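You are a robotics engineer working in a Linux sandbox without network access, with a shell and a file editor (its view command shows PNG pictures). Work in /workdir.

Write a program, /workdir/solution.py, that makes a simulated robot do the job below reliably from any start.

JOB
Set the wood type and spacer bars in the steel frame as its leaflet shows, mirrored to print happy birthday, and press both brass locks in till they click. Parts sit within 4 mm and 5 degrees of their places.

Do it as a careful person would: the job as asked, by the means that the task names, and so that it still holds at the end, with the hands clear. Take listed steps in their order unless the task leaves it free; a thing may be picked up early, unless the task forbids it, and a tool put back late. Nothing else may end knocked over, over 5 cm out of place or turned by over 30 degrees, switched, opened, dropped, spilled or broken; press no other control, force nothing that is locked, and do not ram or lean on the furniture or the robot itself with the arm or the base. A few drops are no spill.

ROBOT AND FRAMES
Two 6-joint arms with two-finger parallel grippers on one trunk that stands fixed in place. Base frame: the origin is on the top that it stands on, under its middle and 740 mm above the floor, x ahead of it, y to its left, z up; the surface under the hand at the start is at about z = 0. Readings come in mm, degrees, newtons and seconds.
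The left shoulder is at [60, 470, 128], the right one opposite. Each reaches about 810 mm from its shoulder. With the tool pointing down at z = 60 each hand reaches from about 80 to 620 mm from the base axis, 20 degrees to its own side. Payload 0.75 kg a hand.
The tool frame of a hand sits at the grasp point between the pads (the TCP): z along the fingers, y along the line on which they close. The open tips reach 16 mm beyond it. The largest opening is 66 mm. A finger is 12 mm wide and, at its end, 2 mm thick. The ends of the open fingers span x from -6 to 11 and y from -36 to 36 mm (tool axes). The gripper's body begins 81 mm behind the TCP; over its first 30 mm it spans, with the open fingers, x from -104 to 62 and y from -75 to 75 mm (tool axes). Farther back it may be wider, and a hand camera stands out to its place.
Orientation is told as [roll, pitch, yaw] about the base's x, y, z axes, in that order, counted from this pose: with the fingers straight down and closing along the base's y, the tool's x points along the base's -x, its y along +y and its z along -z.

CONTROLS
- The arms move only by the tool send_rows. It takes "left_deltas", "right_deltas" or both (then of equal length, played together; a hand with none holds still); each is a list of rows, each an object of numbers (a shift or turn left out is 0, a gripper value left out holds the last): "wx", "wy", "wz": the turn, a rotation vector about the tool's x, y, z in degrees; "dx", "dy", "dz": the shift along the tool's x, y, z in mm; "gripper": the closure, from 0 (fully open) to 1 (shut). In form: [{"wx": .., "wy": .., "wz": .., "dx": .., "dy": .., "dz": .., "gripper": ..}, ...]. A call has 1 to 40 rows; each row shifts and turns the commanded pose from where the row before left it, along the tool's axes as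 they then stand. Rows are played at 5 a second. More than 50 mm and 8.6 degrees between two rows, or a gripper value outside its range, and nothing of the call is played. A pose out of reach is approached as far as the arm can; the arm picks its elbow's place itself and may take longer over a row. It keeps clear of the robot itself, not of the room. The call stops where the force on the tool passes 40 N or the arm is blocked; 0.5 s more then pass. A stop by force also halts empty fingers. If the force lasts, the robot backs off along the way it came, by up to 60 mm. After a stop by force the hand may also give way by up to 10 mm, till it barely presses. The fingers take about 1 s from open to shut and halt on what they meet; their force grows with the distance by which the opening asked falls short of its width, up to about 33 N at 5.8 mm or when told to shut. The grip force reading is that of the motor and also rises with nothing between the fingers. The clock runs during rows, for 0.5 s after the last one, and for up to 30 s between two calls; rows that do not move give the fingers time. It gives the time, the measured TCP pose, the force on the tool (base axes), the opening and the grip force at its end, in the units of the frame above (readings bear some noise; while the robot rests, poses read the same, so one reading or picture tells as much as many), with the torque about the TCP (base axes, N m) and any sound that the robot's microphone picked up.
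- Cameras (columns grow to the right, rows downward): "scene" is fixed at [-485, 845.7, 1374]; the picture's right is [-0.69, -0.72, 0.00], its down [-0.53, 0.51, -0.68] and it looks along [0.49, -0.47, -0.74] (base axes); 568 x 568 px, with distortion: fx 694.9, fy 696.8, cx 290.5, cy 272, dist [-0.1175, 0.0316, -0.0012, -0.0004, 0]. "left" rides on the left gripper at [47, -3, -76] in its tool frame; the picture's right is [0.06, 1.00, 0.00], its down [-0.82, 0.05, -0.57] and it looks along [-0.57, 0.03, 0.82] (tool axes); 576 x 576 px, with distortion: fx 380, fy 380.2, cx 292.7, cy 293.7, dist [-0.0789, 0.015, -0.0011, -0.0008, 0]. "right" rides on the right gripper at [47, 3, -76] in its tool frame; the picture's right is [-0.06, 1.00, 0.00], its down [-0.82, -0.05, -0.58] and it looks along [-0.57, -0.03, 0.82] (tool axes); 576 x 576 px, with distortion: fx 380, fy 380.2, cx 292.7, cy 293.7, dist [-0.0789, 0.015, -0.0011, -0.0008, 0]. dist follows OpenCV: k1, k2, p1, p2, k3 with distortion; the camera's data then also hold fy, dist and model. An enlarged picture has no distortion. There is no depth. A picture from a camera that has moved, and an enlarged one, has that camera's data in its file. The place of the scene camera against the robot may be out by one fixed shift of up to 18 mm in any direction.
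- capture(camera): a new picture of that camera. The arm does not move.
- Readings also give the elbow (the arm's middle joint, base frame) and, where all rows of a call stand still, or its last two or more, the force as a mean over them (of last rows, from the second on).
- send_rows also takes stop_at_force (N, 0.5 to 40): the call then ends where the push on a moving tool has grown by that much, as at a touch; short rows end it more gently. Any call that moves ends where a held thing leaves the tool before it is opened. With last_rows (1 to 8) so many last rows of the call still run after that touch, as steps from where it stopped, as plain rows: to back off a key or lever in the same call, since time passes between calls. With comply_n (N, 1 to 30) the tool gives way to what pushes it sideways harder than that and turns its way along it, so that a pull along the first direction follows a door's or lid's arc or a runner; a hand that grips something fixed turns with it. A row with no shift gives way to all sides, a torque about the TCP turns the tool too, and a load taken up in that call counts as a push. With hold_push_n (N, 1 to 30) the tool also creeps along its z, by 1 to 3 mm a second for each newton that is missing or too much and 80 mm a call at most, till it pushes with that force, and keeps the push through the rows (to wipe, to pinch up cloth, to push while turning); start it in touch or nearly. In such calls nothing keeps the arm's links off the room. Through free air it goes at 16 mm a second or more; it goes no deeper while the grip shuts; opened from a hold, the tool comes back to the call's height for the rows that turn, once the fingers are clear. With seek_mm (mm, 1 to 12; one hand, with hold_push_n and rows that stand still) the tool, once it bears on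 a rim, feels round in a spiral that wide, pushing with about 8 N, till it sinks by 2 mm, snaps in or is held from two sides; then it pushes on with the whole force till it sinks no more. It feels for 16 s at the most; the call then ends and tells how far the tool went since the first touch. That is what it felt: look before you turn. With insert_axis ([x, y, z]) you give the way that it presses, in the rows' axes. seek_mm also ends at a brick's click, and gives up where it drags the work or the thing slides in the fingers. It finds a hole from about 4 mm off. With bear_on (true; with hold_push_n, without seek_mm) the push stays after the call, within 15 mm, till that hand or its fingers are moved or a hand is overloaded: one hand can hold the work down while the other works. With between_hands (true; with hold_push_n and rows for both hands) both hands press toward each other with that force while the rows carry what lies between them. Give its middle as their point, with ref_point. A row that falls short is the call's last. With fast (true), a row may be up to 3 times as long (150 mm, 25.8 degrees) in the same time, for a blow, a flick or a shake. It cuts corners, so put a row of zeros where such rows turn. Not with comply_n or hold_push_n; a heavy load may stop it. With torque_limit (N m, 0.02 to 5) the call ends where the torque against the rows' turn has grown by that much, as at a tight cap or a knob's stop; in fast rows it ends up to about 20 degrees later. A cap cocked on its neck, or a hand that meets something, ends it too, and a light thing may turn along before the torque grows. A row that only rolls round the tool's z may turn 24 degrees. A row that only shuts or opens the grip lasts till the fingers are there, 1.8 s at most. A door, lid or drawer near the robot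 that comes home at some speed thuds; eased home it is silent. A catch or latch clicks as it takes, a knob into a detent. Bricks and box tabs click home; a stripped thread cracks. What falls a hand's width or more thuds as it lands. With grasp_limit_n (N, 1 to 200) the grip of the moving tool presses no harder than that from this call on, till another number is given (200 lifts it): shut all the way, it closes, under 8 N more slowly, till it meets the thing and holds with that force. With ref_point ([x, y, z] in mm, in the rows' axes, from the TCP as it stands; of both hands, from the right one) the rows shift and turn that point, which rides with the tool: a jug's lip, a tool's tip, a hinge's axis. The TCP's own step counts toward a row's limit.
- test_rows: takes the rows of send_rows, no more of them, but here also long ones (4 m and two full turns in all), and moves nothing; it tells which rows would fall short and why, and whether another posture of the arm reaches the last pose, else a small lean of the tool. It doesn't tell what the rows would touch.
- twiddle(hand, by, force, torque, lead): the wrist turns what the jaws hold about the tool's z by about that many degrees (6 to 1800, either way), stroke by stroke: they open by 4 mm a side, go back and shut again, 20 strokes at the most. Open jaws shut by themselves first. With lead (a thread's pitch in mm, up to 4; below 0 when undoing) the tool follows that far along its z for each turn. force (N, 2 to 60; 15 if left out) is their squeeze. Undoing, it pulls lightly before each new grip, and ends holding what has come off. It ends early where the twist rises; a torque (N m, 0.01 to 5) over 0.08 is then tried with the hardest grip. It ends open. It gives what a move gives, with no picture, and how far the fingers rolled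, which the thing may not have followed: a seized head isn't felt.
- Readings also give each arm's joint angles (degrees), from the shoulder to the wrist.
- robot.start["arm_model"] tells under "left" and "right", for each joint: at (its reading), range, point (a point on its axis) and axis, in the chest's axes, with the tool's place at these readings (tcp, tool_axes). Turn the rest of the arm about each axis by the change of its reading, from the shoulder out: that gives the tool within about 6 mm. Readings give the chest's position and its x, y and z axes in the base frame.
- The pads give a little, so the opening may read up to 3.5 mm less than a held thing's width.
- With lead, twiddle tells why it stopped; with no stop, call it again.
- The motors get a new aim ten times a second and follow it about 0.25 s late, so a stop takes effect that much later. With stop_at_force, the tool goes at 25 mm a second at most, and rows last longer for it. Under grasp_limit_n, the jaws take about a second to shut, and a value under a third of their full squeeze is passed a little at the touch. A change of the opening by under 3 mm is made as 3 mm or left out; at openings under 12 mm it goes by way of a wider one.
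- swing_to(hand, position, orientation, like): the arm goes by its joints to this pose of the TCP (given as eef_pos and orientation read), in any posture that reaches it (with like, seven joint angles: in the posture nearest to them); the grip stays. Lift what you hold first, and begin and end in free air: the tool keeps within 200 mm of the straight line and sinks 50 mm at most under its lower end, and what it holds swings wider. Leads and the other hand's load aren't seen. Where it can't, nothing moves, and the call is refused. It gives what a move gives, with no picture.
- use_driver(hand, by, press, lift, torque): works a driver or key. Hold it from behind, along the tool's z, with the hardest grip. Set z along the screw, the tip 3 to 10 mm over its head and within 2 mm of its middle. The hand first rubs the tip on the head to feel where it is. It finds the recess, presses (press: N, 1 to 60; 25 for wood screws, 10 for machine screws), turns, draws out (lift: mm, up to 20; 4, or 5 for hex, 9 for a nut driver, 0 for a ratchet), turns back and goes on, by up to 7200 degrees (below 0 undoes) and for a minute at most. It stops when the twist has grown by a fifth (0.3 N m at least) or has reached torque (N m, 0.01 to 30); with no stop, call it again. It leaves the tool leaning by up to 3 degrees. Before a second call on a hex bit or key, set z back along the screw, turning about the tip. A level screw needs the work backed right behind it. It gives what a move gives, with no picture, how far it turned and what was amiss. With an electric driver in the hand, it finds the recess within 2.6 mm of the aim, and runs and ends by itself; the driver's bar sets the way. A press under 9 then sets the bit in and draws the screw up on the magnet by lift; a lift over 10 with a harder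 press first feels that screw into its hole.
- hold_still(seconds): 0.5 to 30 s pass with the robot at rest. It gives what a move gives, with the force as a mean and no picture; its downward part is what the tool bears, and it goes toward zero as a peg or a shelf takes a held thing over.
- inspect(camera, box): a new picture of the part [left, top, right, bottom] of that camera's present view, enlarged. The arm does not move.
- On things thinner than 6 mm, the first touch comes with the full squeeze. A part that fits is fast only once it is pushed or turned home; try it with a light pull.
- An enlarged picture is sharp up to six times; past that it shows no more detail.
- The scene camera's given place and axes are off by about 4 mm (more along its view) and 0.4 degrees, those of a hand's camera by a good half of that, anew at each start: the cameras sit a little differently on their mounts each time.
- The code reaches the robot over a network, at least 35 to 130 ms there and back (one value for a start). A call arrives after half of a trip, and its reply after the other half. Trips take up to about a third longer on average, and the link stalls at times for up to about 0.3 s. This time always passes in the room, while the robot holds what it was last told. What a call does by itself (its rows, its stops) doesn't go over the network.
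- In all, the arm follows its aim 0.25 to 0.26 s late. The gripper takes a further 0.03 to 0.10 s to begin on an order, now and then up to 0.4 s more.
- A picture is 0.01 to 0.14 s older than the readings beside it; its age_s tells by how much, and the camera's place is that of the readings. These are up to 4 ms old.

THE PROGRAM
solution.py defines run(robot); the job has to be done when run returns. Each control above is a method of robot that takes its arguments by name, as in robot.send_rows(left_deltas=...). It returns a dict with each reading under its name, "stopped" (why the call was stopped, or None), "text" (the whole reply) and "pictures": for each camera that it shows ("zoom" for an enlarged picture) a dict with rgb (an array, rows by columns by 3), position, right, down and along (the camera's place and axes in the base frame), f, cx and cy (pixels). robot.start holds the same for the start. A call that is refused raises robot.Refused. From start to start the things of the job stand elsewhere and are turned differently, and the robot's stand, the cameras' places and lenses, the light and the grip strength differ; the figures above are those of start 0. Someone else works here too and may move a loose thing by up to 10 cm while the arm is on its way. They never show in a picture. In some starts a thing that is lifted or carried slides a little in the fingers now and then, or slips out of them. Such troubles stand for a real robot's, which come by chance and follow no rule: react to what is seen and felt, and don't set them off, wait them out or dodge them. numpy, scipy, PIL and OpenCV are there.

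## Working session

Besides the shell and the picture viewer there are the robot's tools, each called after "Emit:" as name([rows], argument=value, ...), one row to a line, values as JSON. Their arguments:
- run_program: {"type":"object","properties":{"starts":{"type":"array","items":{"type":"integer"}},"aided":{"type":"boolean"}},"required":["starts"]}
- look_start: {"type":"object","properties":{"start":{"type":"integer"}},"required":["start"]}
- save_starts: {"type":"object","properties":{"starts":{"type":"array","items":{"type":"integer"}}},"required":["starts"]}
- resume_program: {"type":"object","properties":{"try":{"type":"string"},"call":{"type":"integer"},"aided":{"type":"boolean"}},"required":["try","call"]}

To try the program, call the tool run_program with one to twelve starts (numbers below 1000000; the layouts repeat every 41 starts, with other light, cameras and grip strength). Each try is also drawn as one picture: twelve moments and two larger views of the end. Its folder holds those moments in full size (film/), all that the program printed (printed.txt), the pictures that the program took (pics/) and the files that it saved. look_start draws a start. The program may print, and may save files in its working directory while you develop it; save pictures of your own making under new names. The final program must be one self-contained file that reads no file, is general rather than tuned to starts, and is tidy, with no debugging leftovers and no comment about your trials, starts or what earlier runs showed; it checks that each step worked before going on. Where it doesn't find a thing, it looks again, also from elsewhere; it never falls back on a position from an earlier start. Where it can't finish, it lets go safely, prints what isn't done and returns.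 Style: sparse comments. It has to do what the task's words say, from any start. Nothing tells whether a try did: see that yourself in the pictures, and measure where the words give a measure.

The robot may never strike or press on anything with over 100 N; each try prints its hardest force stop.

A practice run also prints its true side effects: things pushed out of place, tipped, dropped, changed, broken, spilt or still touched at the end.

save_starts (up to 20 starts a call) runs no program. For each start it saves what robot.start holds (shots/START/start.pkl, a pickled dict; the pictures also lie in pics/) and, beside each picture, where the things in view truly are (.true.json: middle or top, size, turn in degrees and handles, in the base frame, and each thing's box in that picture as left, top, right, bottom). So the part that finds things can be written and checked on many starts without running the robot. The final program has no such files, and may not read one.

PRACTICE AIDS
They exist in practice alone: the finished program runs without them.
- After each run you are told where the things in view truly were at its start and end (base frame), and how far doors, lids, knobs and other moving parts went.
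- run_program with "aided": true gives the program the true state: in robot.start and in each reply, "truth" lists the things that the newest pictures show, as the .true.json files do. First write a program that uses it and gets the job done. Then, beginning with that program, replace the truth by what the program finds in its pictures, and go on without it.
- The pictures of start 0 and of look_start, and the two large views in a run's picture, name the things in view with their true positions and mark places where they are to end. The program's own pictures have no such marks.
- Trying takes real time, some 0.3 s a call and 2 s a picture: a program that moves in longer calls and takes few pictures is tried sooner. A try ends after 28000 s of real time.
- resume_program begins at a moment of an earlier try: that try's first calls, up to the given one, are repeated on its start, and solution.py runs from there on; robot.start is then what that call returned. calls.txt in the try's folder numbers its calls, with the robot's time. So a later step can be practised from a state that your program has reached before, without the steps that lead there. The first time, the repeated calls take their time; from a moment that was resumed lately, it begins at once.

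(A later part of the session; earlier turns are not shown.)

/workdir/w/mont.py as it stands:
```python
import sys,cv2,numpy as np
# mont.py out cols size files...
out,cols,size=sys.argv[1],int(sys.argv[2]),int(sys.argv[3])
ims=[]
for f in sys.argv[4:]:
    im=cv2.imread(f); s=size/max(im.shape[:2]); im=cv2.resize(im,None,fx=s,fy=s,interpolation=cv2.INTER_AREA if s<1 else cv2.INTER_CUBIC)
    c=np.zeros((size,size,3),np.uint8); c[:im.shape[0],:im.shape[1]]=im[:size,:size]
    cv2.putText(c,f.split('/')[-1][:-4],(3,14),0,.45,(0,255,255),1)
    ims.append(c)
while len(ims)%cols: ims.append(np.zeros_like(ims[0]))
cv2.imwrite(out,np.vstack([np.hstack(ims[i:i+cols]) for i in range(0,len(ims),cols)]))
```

Emit:
run_program(starts=[148,125,134,101,45,47,49,51,53,55,56,58])

```text
start 148: the program ran to its end; ended at 1454 s after 600 calls; force stops 0; side effects: none; picture: runs/036_start148/film.png
truly, at the start (base frame, mm): steel type frame middle [325.0, 0.0, 17.0], turned -90.0 degrees; flower block middle [413.0, 187.0, 21.0], turned 6.0 degrees; letter h block middle [259.0, -141.0, 21.0], turned 83.0 degrees; letter a block middle [170.0, 204.0, 12.0], turned -157.0 degrees; letter p block middle [505.0, -357.0, 21.0], turned 146.0 degrees; letter p block middle [220.0, 317.0, 21.0], turned -162.0 degrees; letter y block middle [298.0, -216.0, 21.0], turned 141.0 degrees; flower block middle [336.0, 361.0, 21.0], turned -157.0 degrees; letter b block middle [185.0, -186.0, 19.0], turned 131.0 degrees; letter i block middle [499.0, 12.0, 21.0], turned 114.0 degrees; letter r block middle [478.0, -53.0, 21.0], turned -1.0 degrees; letter t block middle [278.0, 191.0, 21.0], turned 10.0 degrees; letter h block middle [468.0, -294.0, 21.0],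 turned 57.0 degrees; letter d block middle [231.0, 380.0, 21.0], turned -20.0 degrees; letter a block middle [210.0, -394.0, 21.0], turned 53.0 degrees; letter y block middle [515.0, 291.0, 21.0], turned 141.0 degrees
truly, at the end (base frame, mm): steel type frame middle [326.0, 0.0, 17.0], turned -90.0 degrees; flower block middle [358.0, 67.0, 25.0], turned -90.0 degrees; letter h block middle [358.0, -43.0, 25.0], turned -90.0 degrees; letter a block middle [358.0, -20.0, 25.0], turned -90.0 degrees; letter p block middle [358.0, 22.0, 25.0], turned -90.0 degrees; letter p block middle [358.0, 2.0, 25.0], turned -90.0 degrees; letter y block middle [307.0, 71.0, 25.0], turned -90.0 degrees; flower block middle [358.0, -68.0, 25.0], turned -90.0 degrees; letter b block middle [307.0, -71.0, 25.0], turned -90.0 degrees; letter i block middle [307.0, -55.0, 25.0], turned -90.0 degrees; letter r block middle [307.0, -38.0, 25.0], turned -90.0 degrees; letter t block middle [307.0, -18.0, 25.0], turned -90.0 degrees; letter h block middle [307.0, 3.0, 25.0], turned 90.0 degrees; letter d block middle [307.0, 25.0, 25.0], turned -90.0 degrees; letter a block middle [307.0, 49.0, 25.0], turned -90.0 degrees; letter y block middle [358.0, 42.0, 25.0], turned -90.0 degrees
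== step 21 call 592 t 1434.2 cpu 221
DONE t 1451.8 []

start 125: the program ran to its end; ended at 1348 s after 604 calls; force stops 0; side effects: none; picture: runs/036_start125/film.png
truly, at the start (base frame, mm): steel type frame middle [325.0, 50.0, 17.0], turned -90.0 degrees; flower block middle [476.0, 151.0, 21.0], turned 120.0 degrees; letter h block middle [159.0, -131.0, 11.0], turned -161.0 degrees; letter a block middle [74.0, 222.0, 12.0], turned 3.0 degrees; letter p block middle [339.0, -178.0, 21.0], turned -101.0 degrees; letter p block middle [234.0, 432.0, 21.0], turned -66.0 degrees; letter y block middle [230.0, -95.0, 21.0], turned -5.0 degrees; flower block middle [500.0, 237.0, 21.0], turned -168.0 degrees; letter b block middle [237.0, -328.0, 21.0], turned -143.0 degrees; letter i block middle [425.0, 430.0, 21.0], turned -175.0 degrees; letter r block middle [408.0, -329.0, 21.0], turned 130.0 degrees; letter t block middle [193.0, 371.0, 21.0], turned 132.0 degrees; letter h block middle [339.0, -259.0, 21.0], turned -81.0 degrees; letter d block middle [243.0, 314.0, 21.0], turned 148.0 degrees; letter a block middle [306.0, -338.0, 21.0], turned 110.0 degrees; letter y block middle [342.0, 204.0, 21.0], turned 50.0 degrees
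truly, at the end (base frame, mm): steel type frame middle [326.0, 49.0, 17.0], turned -90.0 degrees; flower block middle [358.0, 116.0, 25.0], turned 90.0 degrees; letter h block middle [307.0, 52.0, 25.0], turned 90.0 degrees; letter a block middle [307.0, 97.0, 25.0], turned -90.0 degrees; letter p block middle [358.0, 52.0, 25.0], turned -90.0 degrees; letter p block middle [358.0, 72.0, 25.0], turned -90.0 degrees; letter y block middle [358.0, 92.0, 25.0], turned -90.0 degrees; flower block middle [358.0, -18.0, 25.0], turned 90.0 degrees; letter b block middle [307.0, -22.0, 25.0], turned -90.0 degrees; letter i block middle [307.0, -6.0, 25.0], turned -90.0 degrees; letter r block middle [307.0, 11.0, 25.0], turned -90.0 degrees; letter t block middle [307.0, 31.0, 25.0], turned -90.0 degrees; letter h block middle [358.0, 7.0, 25.0], turned 90.0 degrees; letter d block middle [307.0, 74.0, 25.0], turned -90.0 degrees; letter a block middle [358.0, 30.0, 25.0], turned -90.0 degrees; letter y block middle [307.0, 120.0, 25.0], turned -90.0 degrees
== step 21 call 596 t 1331.1 cpu 167
DONE t 1346.0 []

start 134: the program ran to its end; ended at 1363 s after 579 calls; force stops 0; side effects: none; picture: runs/036_start134/film.png
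truly, at the start (base frame, mm): steel type frame middle [275.0, 0.0, 17.0], turned -90.0 degrees; flower block middle [321.0, 352.0, 21.0], turned 85.0 degrees; letter h block middle [19.0, -101.0, 12.0], turned 170.0 degrees; letter a block middle [188.0, 241.0, 21.0], turned 83.0 degrees; letter p block middle [422.0, -66.0, 21.0], turned -70.0 degrees; letter p block middle [218.0, 291.0, 21.0], turned -142.0 degrees; letter y block middle [186.0, -382.0, 21.0], turned 1.0 degrees; flower block middle [276.0, 411.0, 17.0], turned -178.0 degrees; letter b block middle [161.0, -243.0, 21.0], turned 73.0 degrees; letter i block middle [461.0, 221.0, 21.0], turned -9.0 degrees; letter r block middle [447.0, -174.0, 21.0], turned -23.0 degrees; letter t block middle [233.0, 375.0, 21.0], turned -160.0 degrees; letter h block middle [273.0, -226.0, 21.0], turned -179.0 degrees; letter d block middle [130.0, 194.0, 17.0], turned -80.0 degrees; letter a block middle [197.0, -329.0, 21.0], turned -86.0 degrees; letter y block middle [271.0, 342.0, 21.0], turned -2.0 degrees
truly, at the end (base frame, mm): steel type frame middle [276.0, 0.0, 17.0], turned -90.0 degrees; flower block middle [308.0, -68.0, 25.0], turned -90.0 degrees; letter h block middle [257.0, 3.0, 25.0], turned 90.0 degrees; letter a block middle [257.0, 48.0, 25.0], turned -90.0 degrees; letter p block middle [308.0, 2.0, 25.0], turned -90.0 degrees; letter p block middle [308.0, 22.0, 25.0], turned -90.0 degrees; letter y block middle [308.0, 42.0, 25.0], turned -90.0 degrees; flower block middle [308.0, 66.0, 25.0], turned -90.0 degrees; letter b block middle [257.0, -72.0, 25.0], turned -90.0 degrees; letter i block middle [257.0, -55.0, 25.0], turned -90.0 degrees; letter r block middle [257.0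, -39.0, 25.0], turned -90.0 degrees; letter t block middle [257.0, -18.0, 25.0], turned -90.0 degrees; letter h block middle [308.0, -43.0, 25.0], turned 90.0 degrees; letter d block middle [257.0, 25.0, 25.0], turned -90.0 degrees; letter a block middle [308.0, -20.0, 25.0], turned -90.0 degrees; letter y block middle [257.0, 70.0, 25.0], turned -90.0 degrees
Trying again: a straight move is out of reach
Trying again: the R does not stand as it should
== step 21 call 569 t 1339.4 cpu 164
DONE t 1360.7 []

start 101: the program ran to its end; ended at 1544 s after 639 calls; force stops 0; side effects: none; picture: runs/036_start101/film.png
truly, at the start (base frame, mm): steel type frame middle [325.0, -50.0, 17.0], turned -90.0 degrees; flower block middle [406.0, 91.0, 21.0], turned -56.0 degrees; letter h block middle [48.0, -256.0, 12.0], turned -47.0 degrees; letter a block middle [164.0, 305.0, 12.0], turned -14.0 degrees; letter p block middle [379.0, -331.0, 21.0], turned 16.0 degrees; letter p block middle [97.0, 135.0, 12.0], turned -152.0 degrees; letter y block middle [262.0, -437.0, 21.0], turned -83.0 degrees; flower block middle [463.0, 201.0, 21.0], turned -65.0 degrees; letter b block middle [166.0, -194.0, 11.0], turned -103.0 degrees; letter i block middle [365.0, 218.0, 21.0], turned -157.0 degrees; letter r block middle [477.0, -197.0, 21.0], turned 3.0 degrees; letter h block middle [522.0, -331.0, 21.0], turned -158.0 degrees; letter d block middle [229.0, 234.0, 21.0], turned -120.0 degrees; letter a block middle [279.0, -362.0, 21.0], turned 33.0 degrees; letter y block middle [489.0, -50.0, 21.0], turned -93.0 degrees; spacer bar middle [475.0, 284.0, 17.0], turned 150.0 degrees
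truly, at the end (base frame, mm): steel type frame middle [326.0, -50.0, 17.0], turned -90.0 degrees; flower block middle [358.0, -118.0, 25.0], turned -90.0 degrees; letter h block middle [358.0, -93.0, 25.0], turned -90.0 degrees; letter a block middle [307.0, -2.0, 25.0], turned -90.0 degrees; letter p block middle [358.0, -28.0, 25.0], turned -90.0 degrees; letter p block middle [358.0, -48.0, 25.0], turned -90.0 degrees; letter y block middle [307.0, 21.0, 25.0], turned -90.0 degrees; flower block middle [358.0, 17.0, 25.0], turned -90.0 degrees; letter b block middle [307.0, -121.0, 25.0], turned -90.0 degrees; letter i block middle [307.0, -105.0, 25.0], turned -90.0 degrees; letter r block middle [307.0, -88.0, 25.0], turned -90.0 degrees; letter t block middle [307.0, -68.0, 25.0], turned -90.0 degrees; letter h block middle [307.0, -47.0, 25.0], turned -90.0 degrees; letter d block middle [307.0, -25.0, 25.0], turned -90.0 degrees; letter a block middle [358.0, -70.0, 25.0], turned -90.0 degrees; letter y block middle [358.0, -7.0, 25.0], turned -90.0 degrees
Trying again: something is in the hand's way
== step 21 call 631 t 1526.4 cpu 199
DONE t 1541.3 []

start 45: the program ran to its end; ended at 1349 s after 554 calls; force stops 0; side effects: none; picture: runs/036_start45/film.png
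truly, at the start (base frame, mm): steel type frame middle [325.0, 0.0, 17.0], turned -90.0 degrees; flower block middle [451.0, 361.0, 21.0], turned -151.0 degrees; letter h block middle [298.0, -211.0, 21.0], turned 39.0 degrees; letter a block middle [261.0, 379.0, 21.0], turned -112.0 degrees; letter p block middle [484.0, -330.0, 21.0], turned -22.0 degrees; letter p block middle [160.0, 356.0, 12.0], turned -144.0 degrees; letter y block middle [239.0, -184.0, 21.0], turned 14.0 degrees; flower block middle [327.0, 369.0, 21.0], turned -5.0 degrees; letter b block middle [197.0, -244.0, 21.0], turned -139.0 degrees; letter i block middle [379.0, 384.0, 21.0], turned -156.0 degrees; letter r block middle [510.0, -199.0, 21.0], turned 4.0 degrees; letter t block middle [233.0, 242.0, 21.0], turned -56.0 degrees; letter h block middle [326.0, -391.0, 21.0], turned 132.0 degrees; letter d block middle [226.0, 301.0, 21.0], turned 18.0 degrees; letter a block middle [267.0, -389.0, 21.0], turned 33.0 degrees; letter y block middle [331.0, 243.0, 21.0], turned 10.0 degrees
truly, at the end (base frame, mm): steel type frame middle [327.0, -1.0, 17.0], turned -90.0 degrees; flower block middle [359.0, -69.0, 25.0], turned -90.0 degrees; letter h block middle [308.0, 2.0, 25.0], turned -90.0 degrees; letter a block middle [359.0, -21.0, 25.0], turned -90.0 degrees; letter p block middle [359.0, 22.0, 25.0], turned -90.0 degrees; letter p block middle [359.0, 1.0, 25.0], turned -90.0 degrees; letter y block middle [359.0, 42.0, 25.0], turned -90.0 degrees; flower block middle [359.0, 66.0, 25.0], turned 90.0 degrees; letter b block middle [308.0, -72.0, 25.0], turned -90.0 degrees; letter i block middle [308.0, -56.0, 25.0], turned -90.0 degrees; letter r block middle [308.0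, -39.0, 25.0], turned -90.0 degrees; letter t block middle [308.0, -19.0, 25.0], turned -90.0 degrees; letter h block middle [359.0, -44.0, 25.0], turned 90.0 degrees; letter d block middle [308.0, 24.0, 25.0], turned -90.0 degrees; letter a block middle [308.0, 47.0, 25.0], turned -90.0 degrees; letter y block middle [308.0, 71.0, 25.0], turned -90.0 degrees
  STOP 103 stopped in row 6 (right hand): the held thing left the tool; the commanded pose is now the measured one
Trying again: the H slipped out of the hand
  STOP 252 stopped in row 7 (right hand): the held thing left the tool; the commanded pose is now the measured one
Trying again: the B slipped out of the hand
== step 21 call 546 t 1328.6 cpu 166
DONE t 1346.8 []

start 47: the program ran to its end; ended at 1255 s after 510 calls; force stops 0; side effects: none; picture: runs/036_start47/film.png
truly, at the start (base frame, mm): steel type frame middle [325.0, 0.0, 17.0], turned -90.0 degrees; flower block middle [361.0, 355.0, 21.0], turned 139.0 degrees; letter h block middle [195.0, -134.0, 21.0], turned -98.0 degrees; letter a block middle [299.0, 397.0, 21.0], turned 162.0 degrees; letter p block middle [343.0, -232.0, 21.0], turned 32.0 degrees; letter p block middle [141.0, 290.0, 12.0], turned -109.0 degrees; letter y block middle [261.0, -344.0, 21.0], turned -176.0 degrees; flower block middle [528.0, 277.0, 21.0], turned 24.0 degrees; letter b block middle [228.0, -225.0, 21.0], turned 55.0 degrees; letter i block middle [492.0, 116.0, 21.0], turned 24.0 degrees; letter r block middle [351.0, -330.0, 21.0], turned 159.0 degrees; letter t block middle [291.0, 304.0, 21.0], turned -3.0 degrees; letter h block middle [481.0, 6.0, 21.0], turned 52.0 degrees; letter d block middle [30.0, 231.0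, 12.0], turned 146.0 degrees; letter a block middle [261.0, -142.0, 21.0], turned -105.0 degrees; letter y block middle [435.0, 370.0, 21.0], turned 118.0 degrees
truly, at the end (base frame, mm): steel type frame middle [326.0, 0.0, 17.0], turned -90.0 degrees; flower block middle [358.0, 66.0, 25.0], turned -90.0 degrees; letter h block middle [307.0, 3.0, 25.0], turned 90.0 degrees; letter a block middle [307.0, 49.0, 25.0], turned -90.0 degrees; letter p block middle [358.0, 22.0, 25.0], turned -90.0 degrees; letter p block middle [358.0, 2.0, 25.0], turned -90.0 degrees; letter y block middle [307.0, 71.0, 25.0], turned -90.0 degrees; flower block middle [358.0, -68.0, 25.0], turned -90.0 degrees; letter b block middle [307.0, -72.0, 25.0], turned -90.0 degrees; letter i block middle [307.0, -55.0, 25.0], turned -90.0 degrees; letter r block middle [307.0, -39.0, 25.0], turned -90.0 degrees; letter t block middle [307.0, -18.0, 25.0], turned -90.0 degrees; letter h block middle [358.0, -43.0, 25.0], turned -90.0 degrees; letter d block middle [307.0, 25.0, 25.0], turned -90.0 degrees; letter a block middle [358.0, -20.0, 25.0], turned -90.0 degrees; letter y block middle [358.0, 42.0, 25.0], turned -90.0 degrees
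  STOP 175 stopped in row 6 (left hand): the held thing left the tool; the commanded pose is now the measured one
Trying again: the Y slipped out of the hand
== step 21 call 502 t 1234.6 cpu 155
DONE t 1252.6 []

start 49: the program ran to its end; ended at 1332 s after 539 calls; force stops 0; side effects: none; picture: runs/036_start49/film.png
truly, at the start (base frame, mm): steel type frame middle [325.0, 0.0, 17.0], turned -90.0 degrees; flower block middle [481.0, 62.0, 21.0], turned -60.0 degrees; letter h block middle [237.0, -258.0, 21.0], turned 114.0 degrees; letter a block middle [64.0, 207.0, 12.0], turned -153.0 degrees; letter p block middle [482.0, -345.0, 21.0], turned 169.0 degrees; letter p block middle [90.0, 158.0, 12.0], turned -96.0 degrees; letter y block middle [250.0, -373.0, 21.0], turned -6.0 degrees; flower block middle [367.0, 325.0, 21.0], turned 164.0 degrees; letter b block middle [75.0, -113.0, 12.0], turned -140.0 degrees; letter i block middle [470.0, -27.0, 21.0], turned 48.0 degrees; letter r block middle [348.0, -334.0, 21.0], turned 168.0 degrees; letter t block middle [150.0, 261.0, 12.0], turned 27.0 degrees; letter h block middle [449.0, -134.0, 21.0], turned 76.0 degrees; letter a block middle [306.0, -366.0, 21.0], turned 5.0 degrees; letter y block middle [369.0, 393.0, 21.0], turned 90.0 degrees; spacer bar middle [407.0, 211.0, 17.0], turned -94.0 degrees
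truly, at the end (base frame, mm): steel type frame middle [326.0, 0.0, 17.0], turned -90.0 degrees; flower block middle [358.0, -68.0, 25.0], turned -90.0 degrees; letter h block middle [307.0, 3.0, 25.0], turned -90.0 degrees; letter a block middle [307.0, 48.0, 25.0], turned -90.0 degrees; letter p block middle [358.0, 2.0, 25.0], turned -90.0 degrees; letter p block middle [358.0, 22.0, 25.0], turned -90.0 degrees; letter y block middle [307.0, 70.0, 25.0], turned -90.0 degrees; flower block middle [358.0, 67.0, 25.0], turned -90.0 degrees; letter b block middle [307.0, -72.0, 25.0], turned -90.0 degrees; letter i block middle [307.0, -55.0, 25.0], turned -90.0 degrees; letter r block middle [307.0, -38.0, 25.0], turned -90.0 degrees; letter t block middle [307.0, -18.0, 25.0], turned -90.0 degrees; letter h block middle [358.0, -42.0, 25.0], turned -90.0 degrees; letter d block middle [307.0, 25.0, 25.0], turned -90.0 degrees; letter a block middle [358.0, -19.0, 25.0], turned -90.0 degrees; letter y block middle [358.0, 43.0, 25.0], turned -90.0 degrees
  STOP 210 stopped in row 6 (right hand): the held thing left the tool; the commanded pose is now the measured one
Trying again: the bar slipped out of the hand
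== step 21 call 530 t 1309.0 cpu 166
DONE t 1329.2 []

start 51: the program ran to its end; ended at 1450 s after 598 calls; force stops 0; side effects: none; picture: runs/036_start51/film.png
truly, at the start (base frame, mm): steel type frame middle [325.0, 0.0, 17.0], turned -90.0 degrees; flower block middle [348.0, 202.0, 21.0], turned 42.0 degrees; letter h block middle [179.0, -141.0, 17.0], turned 86.0 degrees; letter a block middle [304.0, 277.0, 21.0], turned -176.0 degrees; letter p block middle [451.0, -167.0, 21.0], turned -85.0 degrees; letter p block middle [148.0, 161.0, 12.0], turned -90.0 degrees; letter y block middle [254.0, -135.0, 21.0], turned 102.0 degrees; flower block middle [315.0, 365.0, 21.0], turned 169.0 degrees; letter b block middle [181.0, -87.0, 17.0], turned 109.0 degrees; letter i block middle [353.0, 284.0, 21.0], turned 161.0 degrees; letter r block middle [366.0, -242.0, 21.0], turned 156.0 degrees; letter t block middle [205.0, 245.0, 21.0], turned -94.0 degrees; letter h block middle [461.0, -294.0, 21.0], turned -19.0 degrees; letter d block middle [149.0, 243.0, 12.0], turned -14.0 degrees; letter a block middle [308.0, -318.0, 21.0], turned 65.0 degrees; letter y block middle [439.0, 113.0, 21.0], turned 111.0 degrees
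truly, at the end (base frame, mm): steel type frame middle [326.0, -1.0, 17.0], turned -90.0 degrees; flower block middle [358.0, -69.0, 25.0], turned 90.0 degrees; letter h block middle [307.0, 2.0, 25.0], turned 90.0 degrees; letter a block middle [358.0, -20.0, 25.0], turned -90.0 degrees; letter p block middle [358.0, 1.0, 25.0], turned -90.0 degrees; letter p block middle [358.0, 21.0, 25.0], turned -90.0 degrees; letter y block middle [307.0, 69.0, 25.0], turned -90.0 degrees; flower block middle [358.0, 66.0, 25.0], turned -90.0 degrees; letter b block middle [307.0, -72.0, 25.0], turned -90.0 degrees; letter i block middle [307.0, -56.0, 25.0], turned -90.0 degrees; letter r block middle [307.0, -39.0, 25.0], turned -90.0 degrees; letter t block middle [307.0, -19.0, 25.0], turned -90.0 degrees; letter h block middle [358.0, -44.0, 25.0], turned -90.0 degrees; letter d block middle [307.0, 24.0, 25.0], turned -90.0 degrees; letter a block middle [307.0, 47.0, 25.0], turned -90.0 degrees; letter y block middle [358.0, 42.0, 25.0], turned -90.0 degrees
== step 21 call 589 t 1427.6 cpu 203
DONE t 1447.5 []

start 53: the program ran to its end; ended at 1354 s after 570 calls; force stops 0; side effects: none; picture: runs/036_start53/film.png
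truly, at the start (base frame, mm): steel type frame middle [325.0, 0.0, 17.0], turned -90.0 degrees; flower block middle [323.0, 288.0, 21.0], turned -118.0 degrees; letter h block middle [179.0, -245.0, 17.0], turned 133.0 degrees; letter p block middle [475.0, -288.0, 21.0], turned -37.0 degrees; letter p block middle [292.0, 410.0, 17.0], turned -2.0 degrees; letter y block middle [240.0, -377.0, 21.0], turned 87.0 degrees; flower block middle [390.0, 367.0, 21.0], turned 37.0 degrees; letter b block middle [181.0, -153.0, 17.0], turned 110.0 degrees; letter i block middle [497.0, 138.0, 21.0], turned -145.0 degrees; letter r block middle [489.0, -104.0, 21.0], turned 23.0 degrees; letter h block middle [327.0, -319.0, 21.0], turned -77.0 degrees; letter a block middle [301.0, -171.0, 21.0], turned -85.0 degrees; letter y block middle [505.0, 193.0, 21.0], turned -173.0 degrees; spacer bar middle [406.0, 212.0, 17.0], turned -98.0 degrees; spacer bar middle [509.0, 311.0, 17.0], turned 46.0 degrees; spacer bar middle [399.0, -332.0, 17.0], turned 81.0 degrees
truly, at the end (base frame, mm): steel type frame middle [326.0, 0.0, 17.0], turned -90.0 degrees; flower block middle [358.0, 66.0, 25.0], turned -90.0 degrees; letter h block middle [307.0, 3.0, 25.0], turned 90.0 degrees; letter a block middle [358.0, -20.0, 25.0], turned -90.0 degrees; letter p block middle [358.0, 2.0, 25.0], turned -90.0 degrees; letter p block middle [358.0, 22.0, 25.0], turned -90.0 degrees; letter y block middle [307.0, 71.0, 25.0], turned -90.0 degrees; flower block middle [358.0, -68.0, 25.0], turned 90.0 degrees; letter b block middle [307.0, -72.0, 25.0], turned -90.0 degrees; letter i block middle [307.0, -55.0, 25.0], turned 90.0 degrees; letter r block middle [307.0, -38.0,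 25.0], turned -90.0 degrees; letter t block middle [307.0, -18.0, 25.0], turned -90.0 degrees; letter h block middle [358.0, -43.0, 25.0], turned -90.0 degrees; letter d block middle [307.0, 25.0, 25.0], turned -90.0 degrees; letter a block middle [307.0, 49.0, 25.0], turned -90.0 degrees; letter y block middle [358.0, 42.0, 25.0], turned -90.0 degrees
== step 21 call 561 t 1332.3 cpu 172
DONE t 1351.8 []

start 55: the program ran to its end; ended at 583 s after 240 calls; force stops 0; side effects: none; picture: runs/036_start55/film.png
truly, at the start (base frame, mm): steel type frame middle [325.0, 0.0, 17.0], turned -90.0 degrees; flower block middle [387.0, 390.0, 21.0], turned 157.0 degrees; letter h block middle [182.0, -250.0, 18.0], turned -83.0 degrees; letter a block middle [212.0, 270.0, 21.0], turned -24.0 degrees; letter p block middle [459.0, -117.0, 21.0], turned -130.0 degrees; letter p block middle [253.0, 412.0, 17.0], turned -179.0 degrees; letter y block middle [303.0, -263.0, 21.0], turned -169.0 degrees; flower block middle [320.0, 277.0, 21.0], turned 142.0 degrees; letter b block middle [232.0, -315.0, 21.0], turned 3.0 degrees; letter i block middle [502.0, 49.0, 21.0], turned 180.0 degrees; letter r block middle [479.0, -334.0, 21.0], turned 92.0 degrees; letter t block middle [139.0, 203.0, 12.0], turned 135.0 degrees; letter h block middle [334.0, -382.0, 21.0], turned -138.0 degrees; letter d block middle [215.0, 356.0, 21.0], turned 108.0 degrees; letter a block middle [238.0, -363.0, 21.0], turned -87.0 degrees; letter y block middle [505.0, 284.0, 21.0], turned -114.0 degrees
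truly, at the end (base frame, mm): steel type frame middle [325.0, 0.0, 17.0], turned -90.0 degrees; flower block middle [387.0, 390.0, 21.0], turned 157.0 degrees; letter h block middle [182.0, -250.0, 17.0], turned -83.0 degrees; letter a block middle [212.0, 270.0, 21.0], turned -24.0 degrees; letter p block middle [459.0, -117.0, 21.0], turned -130.0 degrees; letter p block middle [348.0, 2.0, 25.0], turned -90.0 degrees; letter y block middle [303.0, -263.0, 21.0], turned -169.0 degrees; flower block middle [349.0, -68.0, 25.0], turned -90.0 degrees; letter b block middle [232.0, -315.0, 21.0], turned 3.0 degrees; letter i block middle [502.0, 49.0, 21.0], turned 180.0 degrees; letter r block middle [479.0, -334.0, 21.0], turned 92.0 degrees; letter t block middle [139.0, 203.0, 12.0], turned 135.0 degrees; letter h block middle [344.0, -43.0, 25.0], turned 90.0 degrees; letter d block middle [215.0, 356.0, 21.0], turned 108.0 degrees; letter a block middle [344.0, -20.0, 25.0], turned -90.0 degrees; letter y block middle [505.0, 284.0, 21.0], turned -114.0 degrees
== step 5 call 149 t 352.1 cpu 78
FAILED t 578.8 ['the P is not set', 'the Y is not set', 'the flower is not set', 'the bar is not set', 'the B is not set', 'the I is not set', 'the R is not set', 'the T is not set', 'the H is not set', 'the D is not set', 'the A is not set', 'the Y is not set', 'the bar is not set', 'the lock is not set', 'the lock is not set', 'a lock has not clicked', 'a lock has not clicked', 'the flower looks out of place', 'the H looks out of place', 'the A looks out of place', 'the P looks out of place']

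start 56: the program ran to its end; ended at 1321 s after 541 calls; force stops 0; side effects: none; picture: runs/036_start56/film.png
truly, at the start (base frame, mm): steel type frame middle [325.0, 0.0, 17.0], turned -90.0 degrees; letter h block middle [293.0, -151.0, 21.0], turned 64.0 degrees; letter a block middle [311.0, 389.0, 21.0], turned 1.0 degrees; letter p block middle [495.0, -308.0, 21.0], turned 33.0 degrees; letter p block middle [204.0, 191.0, 21.0], turned 71.0 degrees; letter y block middle [249.0, -298.0, 21.0], turned -4.0 degrees; flower block middle [527.0, 291.0, 21.0], turned -18.0 degrees; letter b block middle [304.0, -330.0, 21.0], turned -104.0 degrees; letter i block middle [405.0, 361.0, 21.0], turned -164.0 degrees; letter r block middle [475.0, -115.0, 21.0], turned 102.0 degrees; letter t block middle [114.0, 239.0, 12.0], turned -88.0 degrees; letter h block middle [468.0, 99.0, 21.0], turned -167.0 degrees; letter a block middle [254.0, -202.0, 21.0], turned 146.0 degrees; letter y block middle [322.0, 271.0, 21.0], turned -89.0 degrees; spacer bar middle [400.0, 201.0, 17.0], turned 100.0 degrees; spacer bar middle [475.0, 280.0, 17.0], turned 94.0 degrees
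truly, at the end (base frame, mm): steel type frame middle [326.0, 0.0, 17.0], turned -90.0 degrees; flower block middle [358.0, 67.0, 25.0], turned -90.0 degrees; letter h block middle [358.0, -43.0, 25.0], turned -90.0 degrees; letter a block middle [358.0, -20.0, 25.0], turned -90.0 degrees; letter p block middle [358.0, 2.0, 25.0], turned -90.0 degrees; letter p block middle [358.0, 22.0, 25.0], turned -90.0 degrees; letter y block middle [307.0, 70.0, 25.0], turned -90.0 degrees; flower block middle [358.0, -68.0, 25.0], turned 90.0 degrees; letter b block middle [307.0, -72.0, 25.0], turned -90.0 degrees; letter i block middle [307.0, -55.0, 25.0], turned -90.0 degrees; letter r block middle [307.0, -39.0, 25.0], turned -90.0 degrees; letter t block middle [307.0, -18.0, 25.0], turned -90.0 degrees; letter h block middle [307.0, 2.0, 25.0], turned 90.0 degrees; letter d block middle [307.0, 25.0, 25.0], turned -90.0 degrees; letter a block middle [307.0, 48.0, 25.0], turned -90.0 degrees; letter y block middle [358.0, 42.0, 25.0], turned -90.0 degrees
== step 21 call 531 t 1297.7 cpu 159
DONE t 1318.9 []

start 58: the program ran to its end; ended at 1442 s after 578 calls; force stops 0; side effects: none; picture: runs/036_start58/film.png
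truly, at the start (base frame, mm): steel type frame middle [325.0, 0.0, 17.0], turned -90.0 degrees; flower block middle [402.0, 180.0, 21.0], turned -140.0 degrees; letter h block middle [299.0, -309.0, 21.0], turned -134.0 degrees; letter a block middle [214.0, 282.0, 21.0], turned 149.0 degrees; letter p block middle [372.0, -171.0, 21.0], turned 122.0 degrees; letter p block middle [152.0, 283.0, 12.0], turned -65.0 degrees; letter y block middle [83.0, -151.0, 12.0], turned -84.0 degrees; flower block middle [501.0, 169.0, 21.0], turned -97.0 degrees; letter b block middle [240.0, -182.0, 21.0], turned 98.0 degrees; letter i block middle [363.0, 123.0, 21.0], turned -69.0 degrees; letter r block middle [370.0, -317.0, 21.0], turned 40.0 degrees; letter t block middle [83.0, -88.0, 12.0], turned -143.0 degrees; letter h block middle [410.0, -388.0, 21.0], turned 119.0 degrees; letter d block middle [198.0, 191.0, 21.0], turned -157.0 degrees; letter a block middle [231.0, -289.0, 21.0], turned 149.0 degrees; letter y block middle [490.0, 106.0, 21.0], turned -171.0 degrees
truly, at the end (base frame, mm): steel type frame middle [327.0, -2.0, 17.0], turned -90.0 degrees; flower block middle [360.0, 65.0, 25.0], turned -90.0 degrees; letter h block middle [308.0, 1.0, 25.0], turned 90.0 degrees; letter a block middle [309.0, 46.0, 25.0], turned -90.0 degrees; letter p block middle [359.0, 0.0, 25.0], turned -90.0 degrees; letter p block middle [359.0, 20.0, 25.0], turned -90.0 degrees; letter y block middle [309.0, 69.0, 25.0], turned -90.0 degrees; flower block middle [359.0, -70.0, 25.0], turned 90.0 degrees; letter b block middle [308.0, -73.0, 25.0], turned -90.0 degrees; letter i block middle [308.0, -57.0, 25.0], turned 90.0 degrees; letter r block middle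 [308.0, -40.0, 25.0], turned -90.0 degrees; letter t block middle [308.0, -19.0, 25.0], turned -90.0 degrees; letter h block middle [359.0, -45.0, 25.0], turned 90.0 degrees; letter d block middle [309.0, 24.0, 25.0], turned -90.0 degrees; letter a block middle [359.0, -22.0, 25.0], turned -90.0 degrees; letter y block middle [360.0, 41.0, 25.0], turned -90.0 degrees
  STOP 532 stopped in row 8 (right hand): the held thing left the tool; the commanded pose is now the measured one
Trying again: the lock slipped out of the hand
== step 21 call 569 t 1420.0 cpu 183
DONE t 1439.2 []
```

```bash
cd /workdir/w; cat last.sh; sh last.sh 036 148 125 134 101 45 47 49 51 53 55 56 58; tail -60 ../runs/036_start55/log.txt | cut -c1-260; grep -n "^slab" ../runs/036_start55/log.txt
```

```text
r=$1; shift
python3 mont.py /tmp/m.png 4 400 $(for s in "$@"; do ls ../runs/${r}_start$s/pics/*.png | sort -t/ -k5 -n | tail -1; done)
  [97] sight F [329.7   5.9   9.7  -0.1   0.    1.3] None
      meas flower True [-8.3  0.  -0.2] q0.75 
== step 2 call 97 t 237.6 cpu 63
  [100] inspect H@[345, -377, 19] 201/80 -> H@[344, -376, 19] 249/100 whole 1.00
  [104] pick right True open 33.0/34.0 tilt 18 q [ 23.   7. 110.  -8.  84. -15.] 
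  [106] sight F [328.5   6.3   8.8  -0.   -0.2   1. ] G [ 0.6 -7.5  0.2] pad [-0.   0.5  4.9]
      [-10.    6.    2.5   0.    0.    0. ] -> [-9.8  5.9  3.  -0.  -0.2  0.1] 
      [-10.  -3.   2.   0.   0.   0.] -> [-11.7  -0.1   3.3   0.7  -0.4   0.1] 
      [-10.   -2.   -2.5   0.    0.    0. ] -> [-12.8   0.3   1.1   0.5  -0.2   0.2] 
  [113] sight F [328.7   6.4   8.8  -0.   -0.1   0.9] None
      meas H True [-11.6   3.4  -4.5] q0.77 
== step 3 call 113 t 278.3 cpu 68
  [117] inspect A@[247, -360, 18] 205/82 -> A@[248, -360, 19] 231/92 whole 1.00
  [122] pick right True open 33.0/34.0 tilt 17 q [ 13. -24. 142.  18.  64.  94.] 
  [125] sight F [328.7   6.1   8.6  -0.1  -0.1   1. ] G [-0.4 -7.8 -0.4] pad [ 0.1 -1.4  4.4]
      [-10.    9.4   2.5   0.    0.   -0. ] -> [-12.2   7.    2.   -0.2   0.2   0. ] 
      [-10.  -3.   2.   0.   0.  -0.] -> [-13.8   1.2   3.1   0.4  -0.    0.3] 
      [-10.   -2.   -2.5   0.    0.   -0. ] -> [-14.1   1.   -0.    0.5  -0.1   0.3] 
  [131] sight F [328.5   6.2   8.6  -0.   -0.1   1.1] None
      meas A True [-13.6   0.8   0.5] q0.75 
== step 4 call 131 t 313.1 cpu 73
  [136] inspect P@[244, 419, 15] 159/62 -> P@[243, 416, 17] 158/63 whole 1.00
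  [140] pick left True open 33.0/34.0 tilt 25 q [ -2.  -4. 130.  17.  81. -12.] 
  [143] sight F [328.1   6.    8.9  -0.    0.1   1.1] G [ 0.1 -1.3 -0.1] pad [ 0.2 -1.7  5.2]
      [-10.    6.8   2.5  -0.   -0.   -0. ] -> [-8.   7.8  2.2 -0.2 -0.1  0.3] 
      [-10.  -3.   2.  -0.  -0.  -0.] -> [-10.6  -0.5   2.   -0.1   0.    0.3] 
      [-10.   -2.   -2.5  -0.   -0.   -0. ] -> [-10.2  -1.1   1.2  -0.6  -0.2   0.2] 
  [149] sight F [328.6   5.8   9.   -0.    0.1   1.1] None
      meas P True [-10.    0.3  -0.7] q0.78 
== step 5 call 149 t 352.1 cpu 78
  [154] inspect flower_@[447, -384, 23] 42/8 -> None
  [157] inspect bar@[453, 251, 14] 349/59 -> bar@[453, 250, 18] 298/0 whole 0.62
  [159] inspect bar@[393, 247, 16] 596/130 -> bar@[393, 248, 16] 439/135 whole 1.00
  [161] inspect bar@[453, 249, 17] 321/33 -> None
  [194] inspect I@[324, -95, 19] 66/26 -> None
  [197] inspect bar@[452, 250, 12] 396/73 -> bar@[453, 250, 18] 302/0 whole 0.62
  [231] inspect bar@[460, 254, 11] 408/24 -> bar@[454, 249, 18] 353/0 whole 0.61
  [233] inspect bar@[396, 248, 16] 542/131 -> bar@[394, 249, 17] 529/118 whole 1.00
  [235] sight F [329.3   6.1   9.1   0.1  -0.1   1.1] None
      meas P True [-10.    0.3  -0.4] q0.74 
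  [235] stray_in P None
  [238] sight F [330.4   8.    9.1  -0.1   0.4   1.2] None
      meas P True [-11.    0.1  -0.4] q0.71 
  [238] stray_in P None
Traceback (most recent call last):
  File "solution.py", line 2106, in run
    try: job.work();job.withdraw();print('DONE t',spy.t,job.shortcomings())
         ~~~~~~~~^^
  File "solution.py", line 1985, in work
    self.advance()
    ~~~~~~~~~~~~^^
  File "solution.py", line 2104, in advance
    adv()
    ~~~^^
  File "solution.py", line 1952, in advance
    raise Failure(f"no {slot.part.name} could be found and taken")
<run_path>.Failure: no P could be found and taken
  [240] sight F [329.1   5.7   8.9   0.   -0.2   1. ] None
      meas P True [-9.8  0.3 -0.7] q0.73 
FAILED t 578.8 ['the P is not set', 'the Y is not set', 'the flower is not set', 'the bar is not set', 'the B is not set', 'the I is not set', 'the R is not set', 'the T is not set', 'the H is not set', 'the D is not set', 'the A is not set', 'the Y is not set
2:slab [ 198.7  444.7 -395.8  408.2] ['R@[489, -326, 13] 266/106', 'T@[139, 204, 11] 239/79', 'Y@[501, 296, 12] 215/86', 'D@[209, 361, 19] 209/84', 'A@[247, -360, 18] 205/82', 'H@[345, -377, 19] 201/80', 'H@[190, -248, 16] 199/80', 'A@[210, 275, 18] 199/79', 'lock_@[406, -366, 15] 264/0', 'flower@[315, 285, 18] 191/77', 'Y@[312, -258, 19] 161/63', 'P@[244, 419, 15] 159/62', 'lock_@[328, -173, 15] 214/36', 'bar@[406, -233, 16] 555/123', 'B@[242, -312, 18] 154/61', 'flower@[382, 398, 19] 136/54', 'bar@[395, 248, 16] 424/114', 'bar@[453, 251, 14] 349/59', 'flower_@[447, -384, 23] 42/8'] cpu 54
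```

View /tmp/m.png

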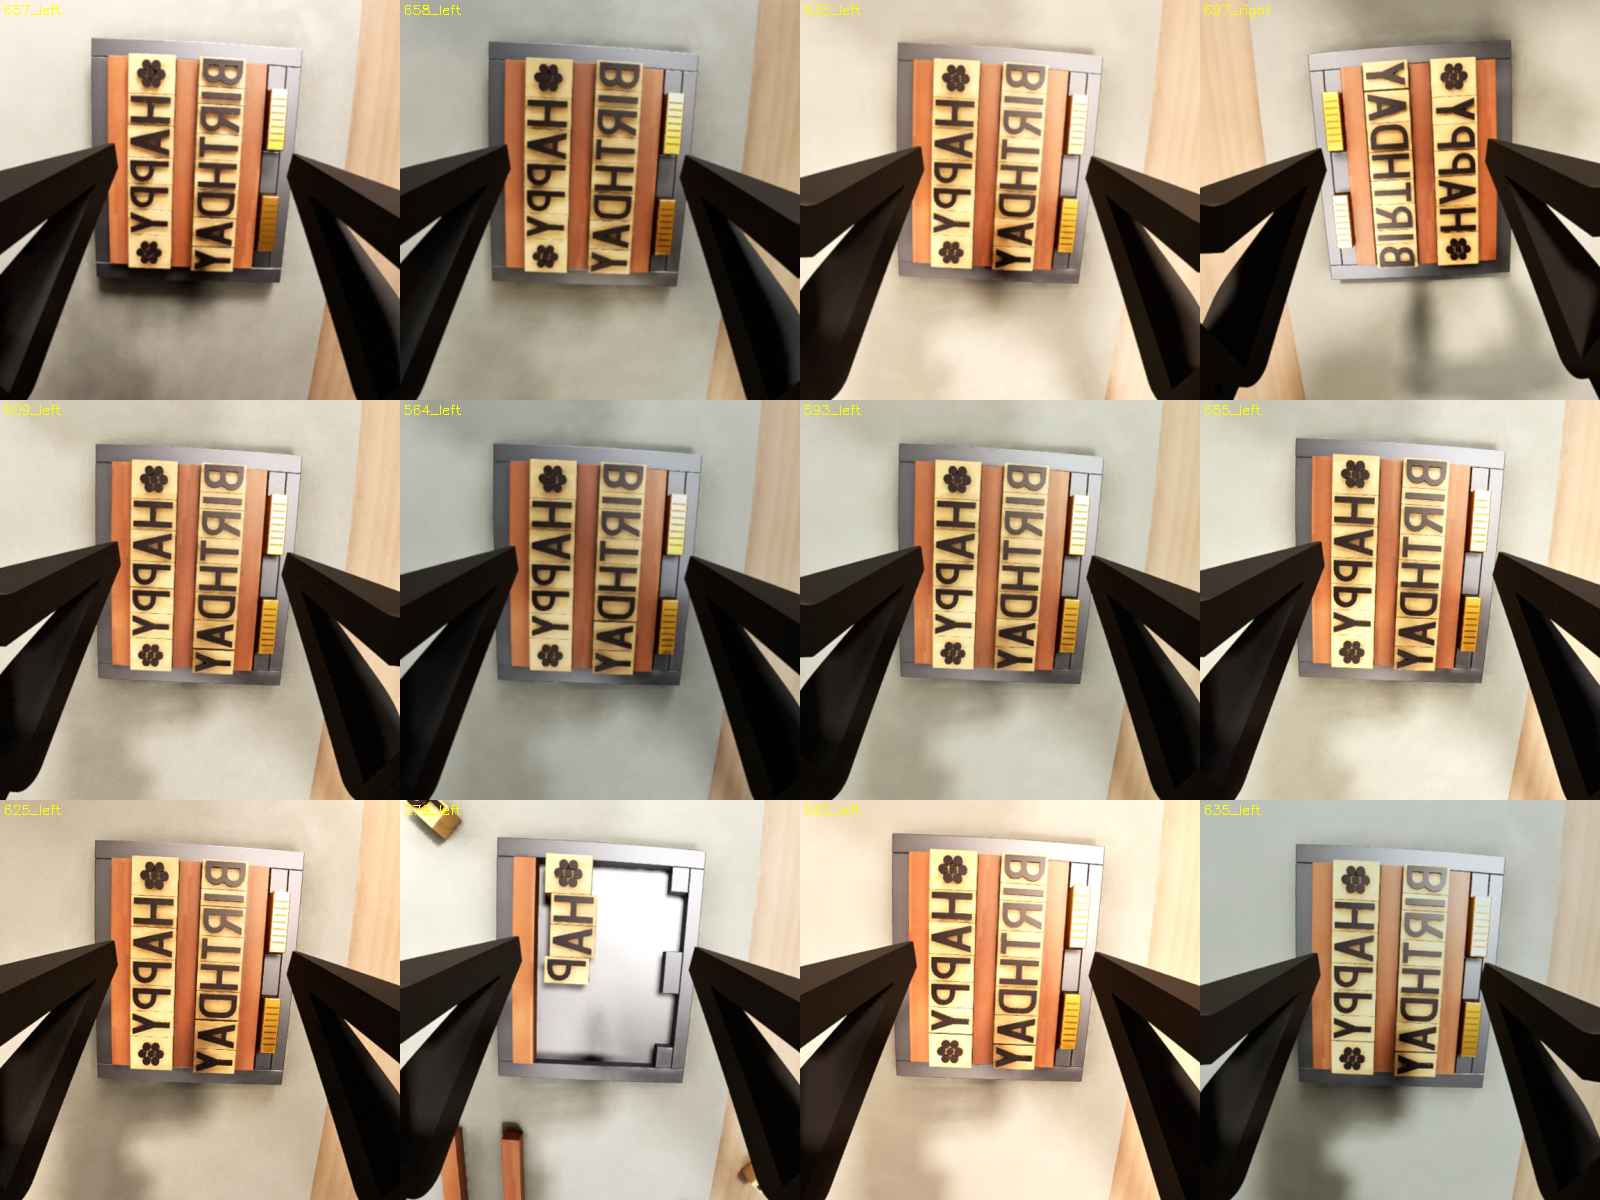

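```bash
cd /workdir/w; cat runlib.py; cat lib.py | head -40; for d in ../runs/03[256]_* ../runs/02[78]_*; do echo $(basename $d) $(grep -h "^frame" $d/log.txt | cut -c1-22) $(grep -h "^slab" $d/log.txt | cut -c1-36); done
```

```text
exec(open('/workdir/w/lib.py').read())
import pickle,json,glob,os
from PIL import Image
class R0:
    Refused=Exception
    def __init__(s,start): s.start=start
def load_run(d,upto=None):
    D=pickle.load(open(d+'/dev.pkl','rb'))
    files=sorted([f for f in glob.glob(d+'/pics/*.png') if not os.path.basename(f).startswith('000_')],key=lambda f:int(os.path.basename(f).split('_')[0]))
    files=files[len(files)-len(D['views']):]
    out={}
    for (n,v),f in list(zip(sorted(D["views"].items()),files))[:upto]:
        j=json.load(open(f[:-3]+'json'));j['rgb']=np.array(Image.open(f).convert('RGB'))
        V=View(j,v['T']);V.tool=v['tool'];V.open=V.free.copy();V.state=v['state'];V.file=f;V.op=v['op'];V.arm=v['arm']
        for P in finger_points(v['op'],1.0): V.cover(V.free,apply(V.tool,P))
        out[n]=V
    return out,D['moves']
_d=open('/workdir/w/dev.py').read()
exec(_d[_d.index('def freeze'):_d.index('VIEWS=')]);exec(_d[_d.index('def desc'):_d.index('def instrument')])
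def offline(S):
    if isinstance(S,str): S=pickle.load(open(S,'rb'))
    job=Job(R0({f'{n}_{k}':v for n,s in(('left',1),('right',-1)) for k,v in dict(orientation=[0,0,0],eef_pos=[300,200*s,200],opening=66).items()}));thaw(job,S);return job
import glob,pickle,sys,time,json
for f in sorted(glob.glob('/workdir/w/src/*.py')): exec(compile(open(f).read(),f,'exec'))
np.set_printoptions(precision=2,suppress=True,linewidth=200)
def jts(r,h): return np.delete(np.array(r[h+'_joint angles']),2)
def draw(view,shape,T,im,fit=None,col=(0,255,0)):
    seen=fit.seen if fit else ~hidden(shape.P,apply(inv(T),view.eye),shape.solids)
    k=im.shape[0]/576
    for i,(u,v) in enumerate(view.project(apply(T,shape.P[seen]))):
        m=fit.match[i] if fit else 1
        if abs(u)<2000 and abs(v)<2000: cv2.circle(im,(round((u+.5)*k-.5),round((v+.5)*k-.5)),1,(255*(1-m),255*m,0) if fit else col,-1)
def save(ims,cols,name='/workdir/w/a.png'):
    ims=list(ims);ims+=[ims[0]*0]*(-len(ims)%cols)
    cv2.imwrite(name,np.vstack([np.hstack(ims[i:i+cols]) for i in range(0,len(ims),cols)])[...,::-1])
032_start119 frame [269.7 0.8 9 slab [ 137.7 475.7 -399.2 400.8] [
032_start59 frame [323.2 -2.5 9 slab [ 191.2 531.2 -404.5 397.5] [
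032_start61 frame [326.5 51.3 9 slab [ 194.5 532.5 -348.7 451.3] [
032_start62 frame [322.6 -2.1 9 slab [ 190.6 528.6 -402.1 397.9] [
032_start64 frame [328.6 2. 9 slab [ 196.6 534.6 -400. 404. ] [
032_start67 frame [330.4 2.5 9 slab [ 198.4 536.4 -399.5 404.5] [
032_start71 frame [321.5 -0.6 9 slab [ 189.5 529.5 -400.6 399.4] [
032_start74 frame [321.1 -2.5 9 slab [ 189.1 527.1 -402.5 397.5] [
032_start77 frame [322.6 -5.2 9 slab [ 190.6 528.6 -405.2 394.8] [
032_start79 frame [324.6 -47.8 9 slab [ 190.6 530.6 -445.8 352.2] [
032_start81
032_start93 frame [288.7 -1.7 9 slab [ 154.7 494.7 -401.7 402.3] [
035_start107 frame [328.4 -1.4 9 slab [ 196.4 534.4 -403.4 400.6] [
035_start115 frame [319.1 -2.3 9 slab [ 187.1 527.1 -402.3 395.7] [
035_start122 frame [327.9 -47.1 9 slab [ 195.9 533.9 -447.1 354.9] [
035_start72 frame [327.5 -3.1 9 slab [ 193.5 533.5 -403.1 396.9] [
035_start73 frame [326.4 2.1 9 slab [ 194.4 532.4 -397.9 404.1] [
035_start75 frame [329.5 2.2 9 slab [ 195.5 535.5 -399.8 404.2] [
035_start76 frame [324.4 -3.3 9 slab [ 192.4 530.4 -403.3 396.7] [
035_start80 frame [323. -1. 9 slab [ 191. 531. -401. 399.] ['flo
035_start82 frame [325.2 -1.4 9 slab [ 191.2 531.2 -403.4 398.6] [
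035_start83 frame [329.4 0.3 9 slab [ 195.4 535.4 -401.7 400.3] [
035_start84 frame [327.3 47.8 9 slab [ 195.3 533.3 -352.2 447.8] [
035_start98 frame [328.7 -47.4 9 slab [ 196.7 534.7 -445.4 354.6] [
036_start101 frame [319.5 -48.5 9 slab [ 187.5 527.5 -448.5 349.5] [
036_start125 frame [326.2 47.5 9 slab [ 194.2 532.2 -352.5 451.5] [
036_start134 frame [287.9 -0.6 9 slab [ 155.9 493.9 -400.6 401.4] [
036_start148 frame [327.2 -1.5 9 slab [ 195.2 533.2 -401.5 400.5] [
036_start45 frame [321.2 4.2 9 slab [ 189.2 523.2 -395.8 404.2] [
036_start47 frame [319.1 -0.7 9 slab [ 187.1 527.1 -400.7 401.3] [
036_start49 frame [332.1 -2.8 9 slab [ 200.1 538.1 -404.8 399.2] [
036_start51 frame [327.4 1.4 9 slab [ 193.4 533.4 -398.6 399.4] [
036_start53 frame [326.5 5.3 9 slab [ 194.5 532.5 -394.7 405.3] [
036_start55 frame [328.7 6.2 9 slab [ 198.7 444.7 -395.8 408.2] [
036_start56 frame [319.1 4.4 9 slab [ 187.1 525.1 -397.6 406.4] [
036_start58 frame [321.2 5.2 9 slab [ 189.2 527.2 -394.8 405.2] [
027_start10 frame [330. 0.6 9 slab [ 196. 536. -401.4 400.6] [
027_start12 frame [325.1 4.5 9 slab [ 193.1 533.1 -395.5 404.5] [
027_start14 frame [328.3 5.3 9 slab [ 198.3 534.3 -394.7 407.3] [
027_start4 frame [322.9 4.7 9 slab [ 190.9 530.9 -397.3 404.7] [
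027_start44 frame [318.2 45.2 9 slab [ 186.2 522.2 -356.8 445.2] [
027_start46 frame [322.4 -46.4 9 slab [ 190.4 528.4 -444.4 353.6] [
027_start48 frame [325.6 -0.1 9 slab [ 193.6 533.6 -378.1 399.9] [
027_start50 frame [318.8 0.9 9 slab [ 186.8 524.8 -397.1 402.9] [
027_start54 frame [321.2 -46. 9 slab [ 189.2 529.2 -446. 354. ] [
027_start6 frame [319.1 0.3 9 slab [ 187.1 525.1 -399.7 400.3] [
027_start63 frame [330.1 52.5 9 slab [ 198.1 536.1 -347.5 452.5] [
027_start8 frame [332.2 -2.3 9 slab [ 198.2 538.2 -402.3 397.7] [
028_start15 frame [315.3 3.3 9 slab [ 183.3 523.3 -396.7 405.3] [
028_start17 frame [322.1 4.1 9 slab [ 190.1 528.1 -395.9 404.1] [
028_start19 frame [318.6 -49.6 9 slab [ 186.6 526.6 -449.6 348.4] [
028_start20 frame [326.6 51.9 9 slab [ 194.6 532.6 -350.1 453.9] [
028_start21 frame [326.6 -0.9 9 slab [ 192.6 532.6 -400.9 399.1] [
028_start24 frame [319.2 -3.9 9 slab [ 189.2 527.2 -403.9 396.1] [
028_start26 frame [330. 2.8 9 slab [ 196. 536. -397.2 404.8] [
028_start27 frame [327.5 -1.9 9 slab [ 193.5 533.5 -401.9 400.1] [
028_start28 frame [331.4 4.3 9 slab [ 199.4 537.4 -397.7 408.3] [
028_start29 frame [325.3 -1.6 9 slab [ 191.3 531.3 -401.6 398.4] [
028_start57 frame [329.9 -46. 9 slab [ 197.9 535.9 -446. 356. ] [
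028_start66 frame [327.4 -2.3 9 slab [ 195.4 533.4 -402.3 399.7] [
```

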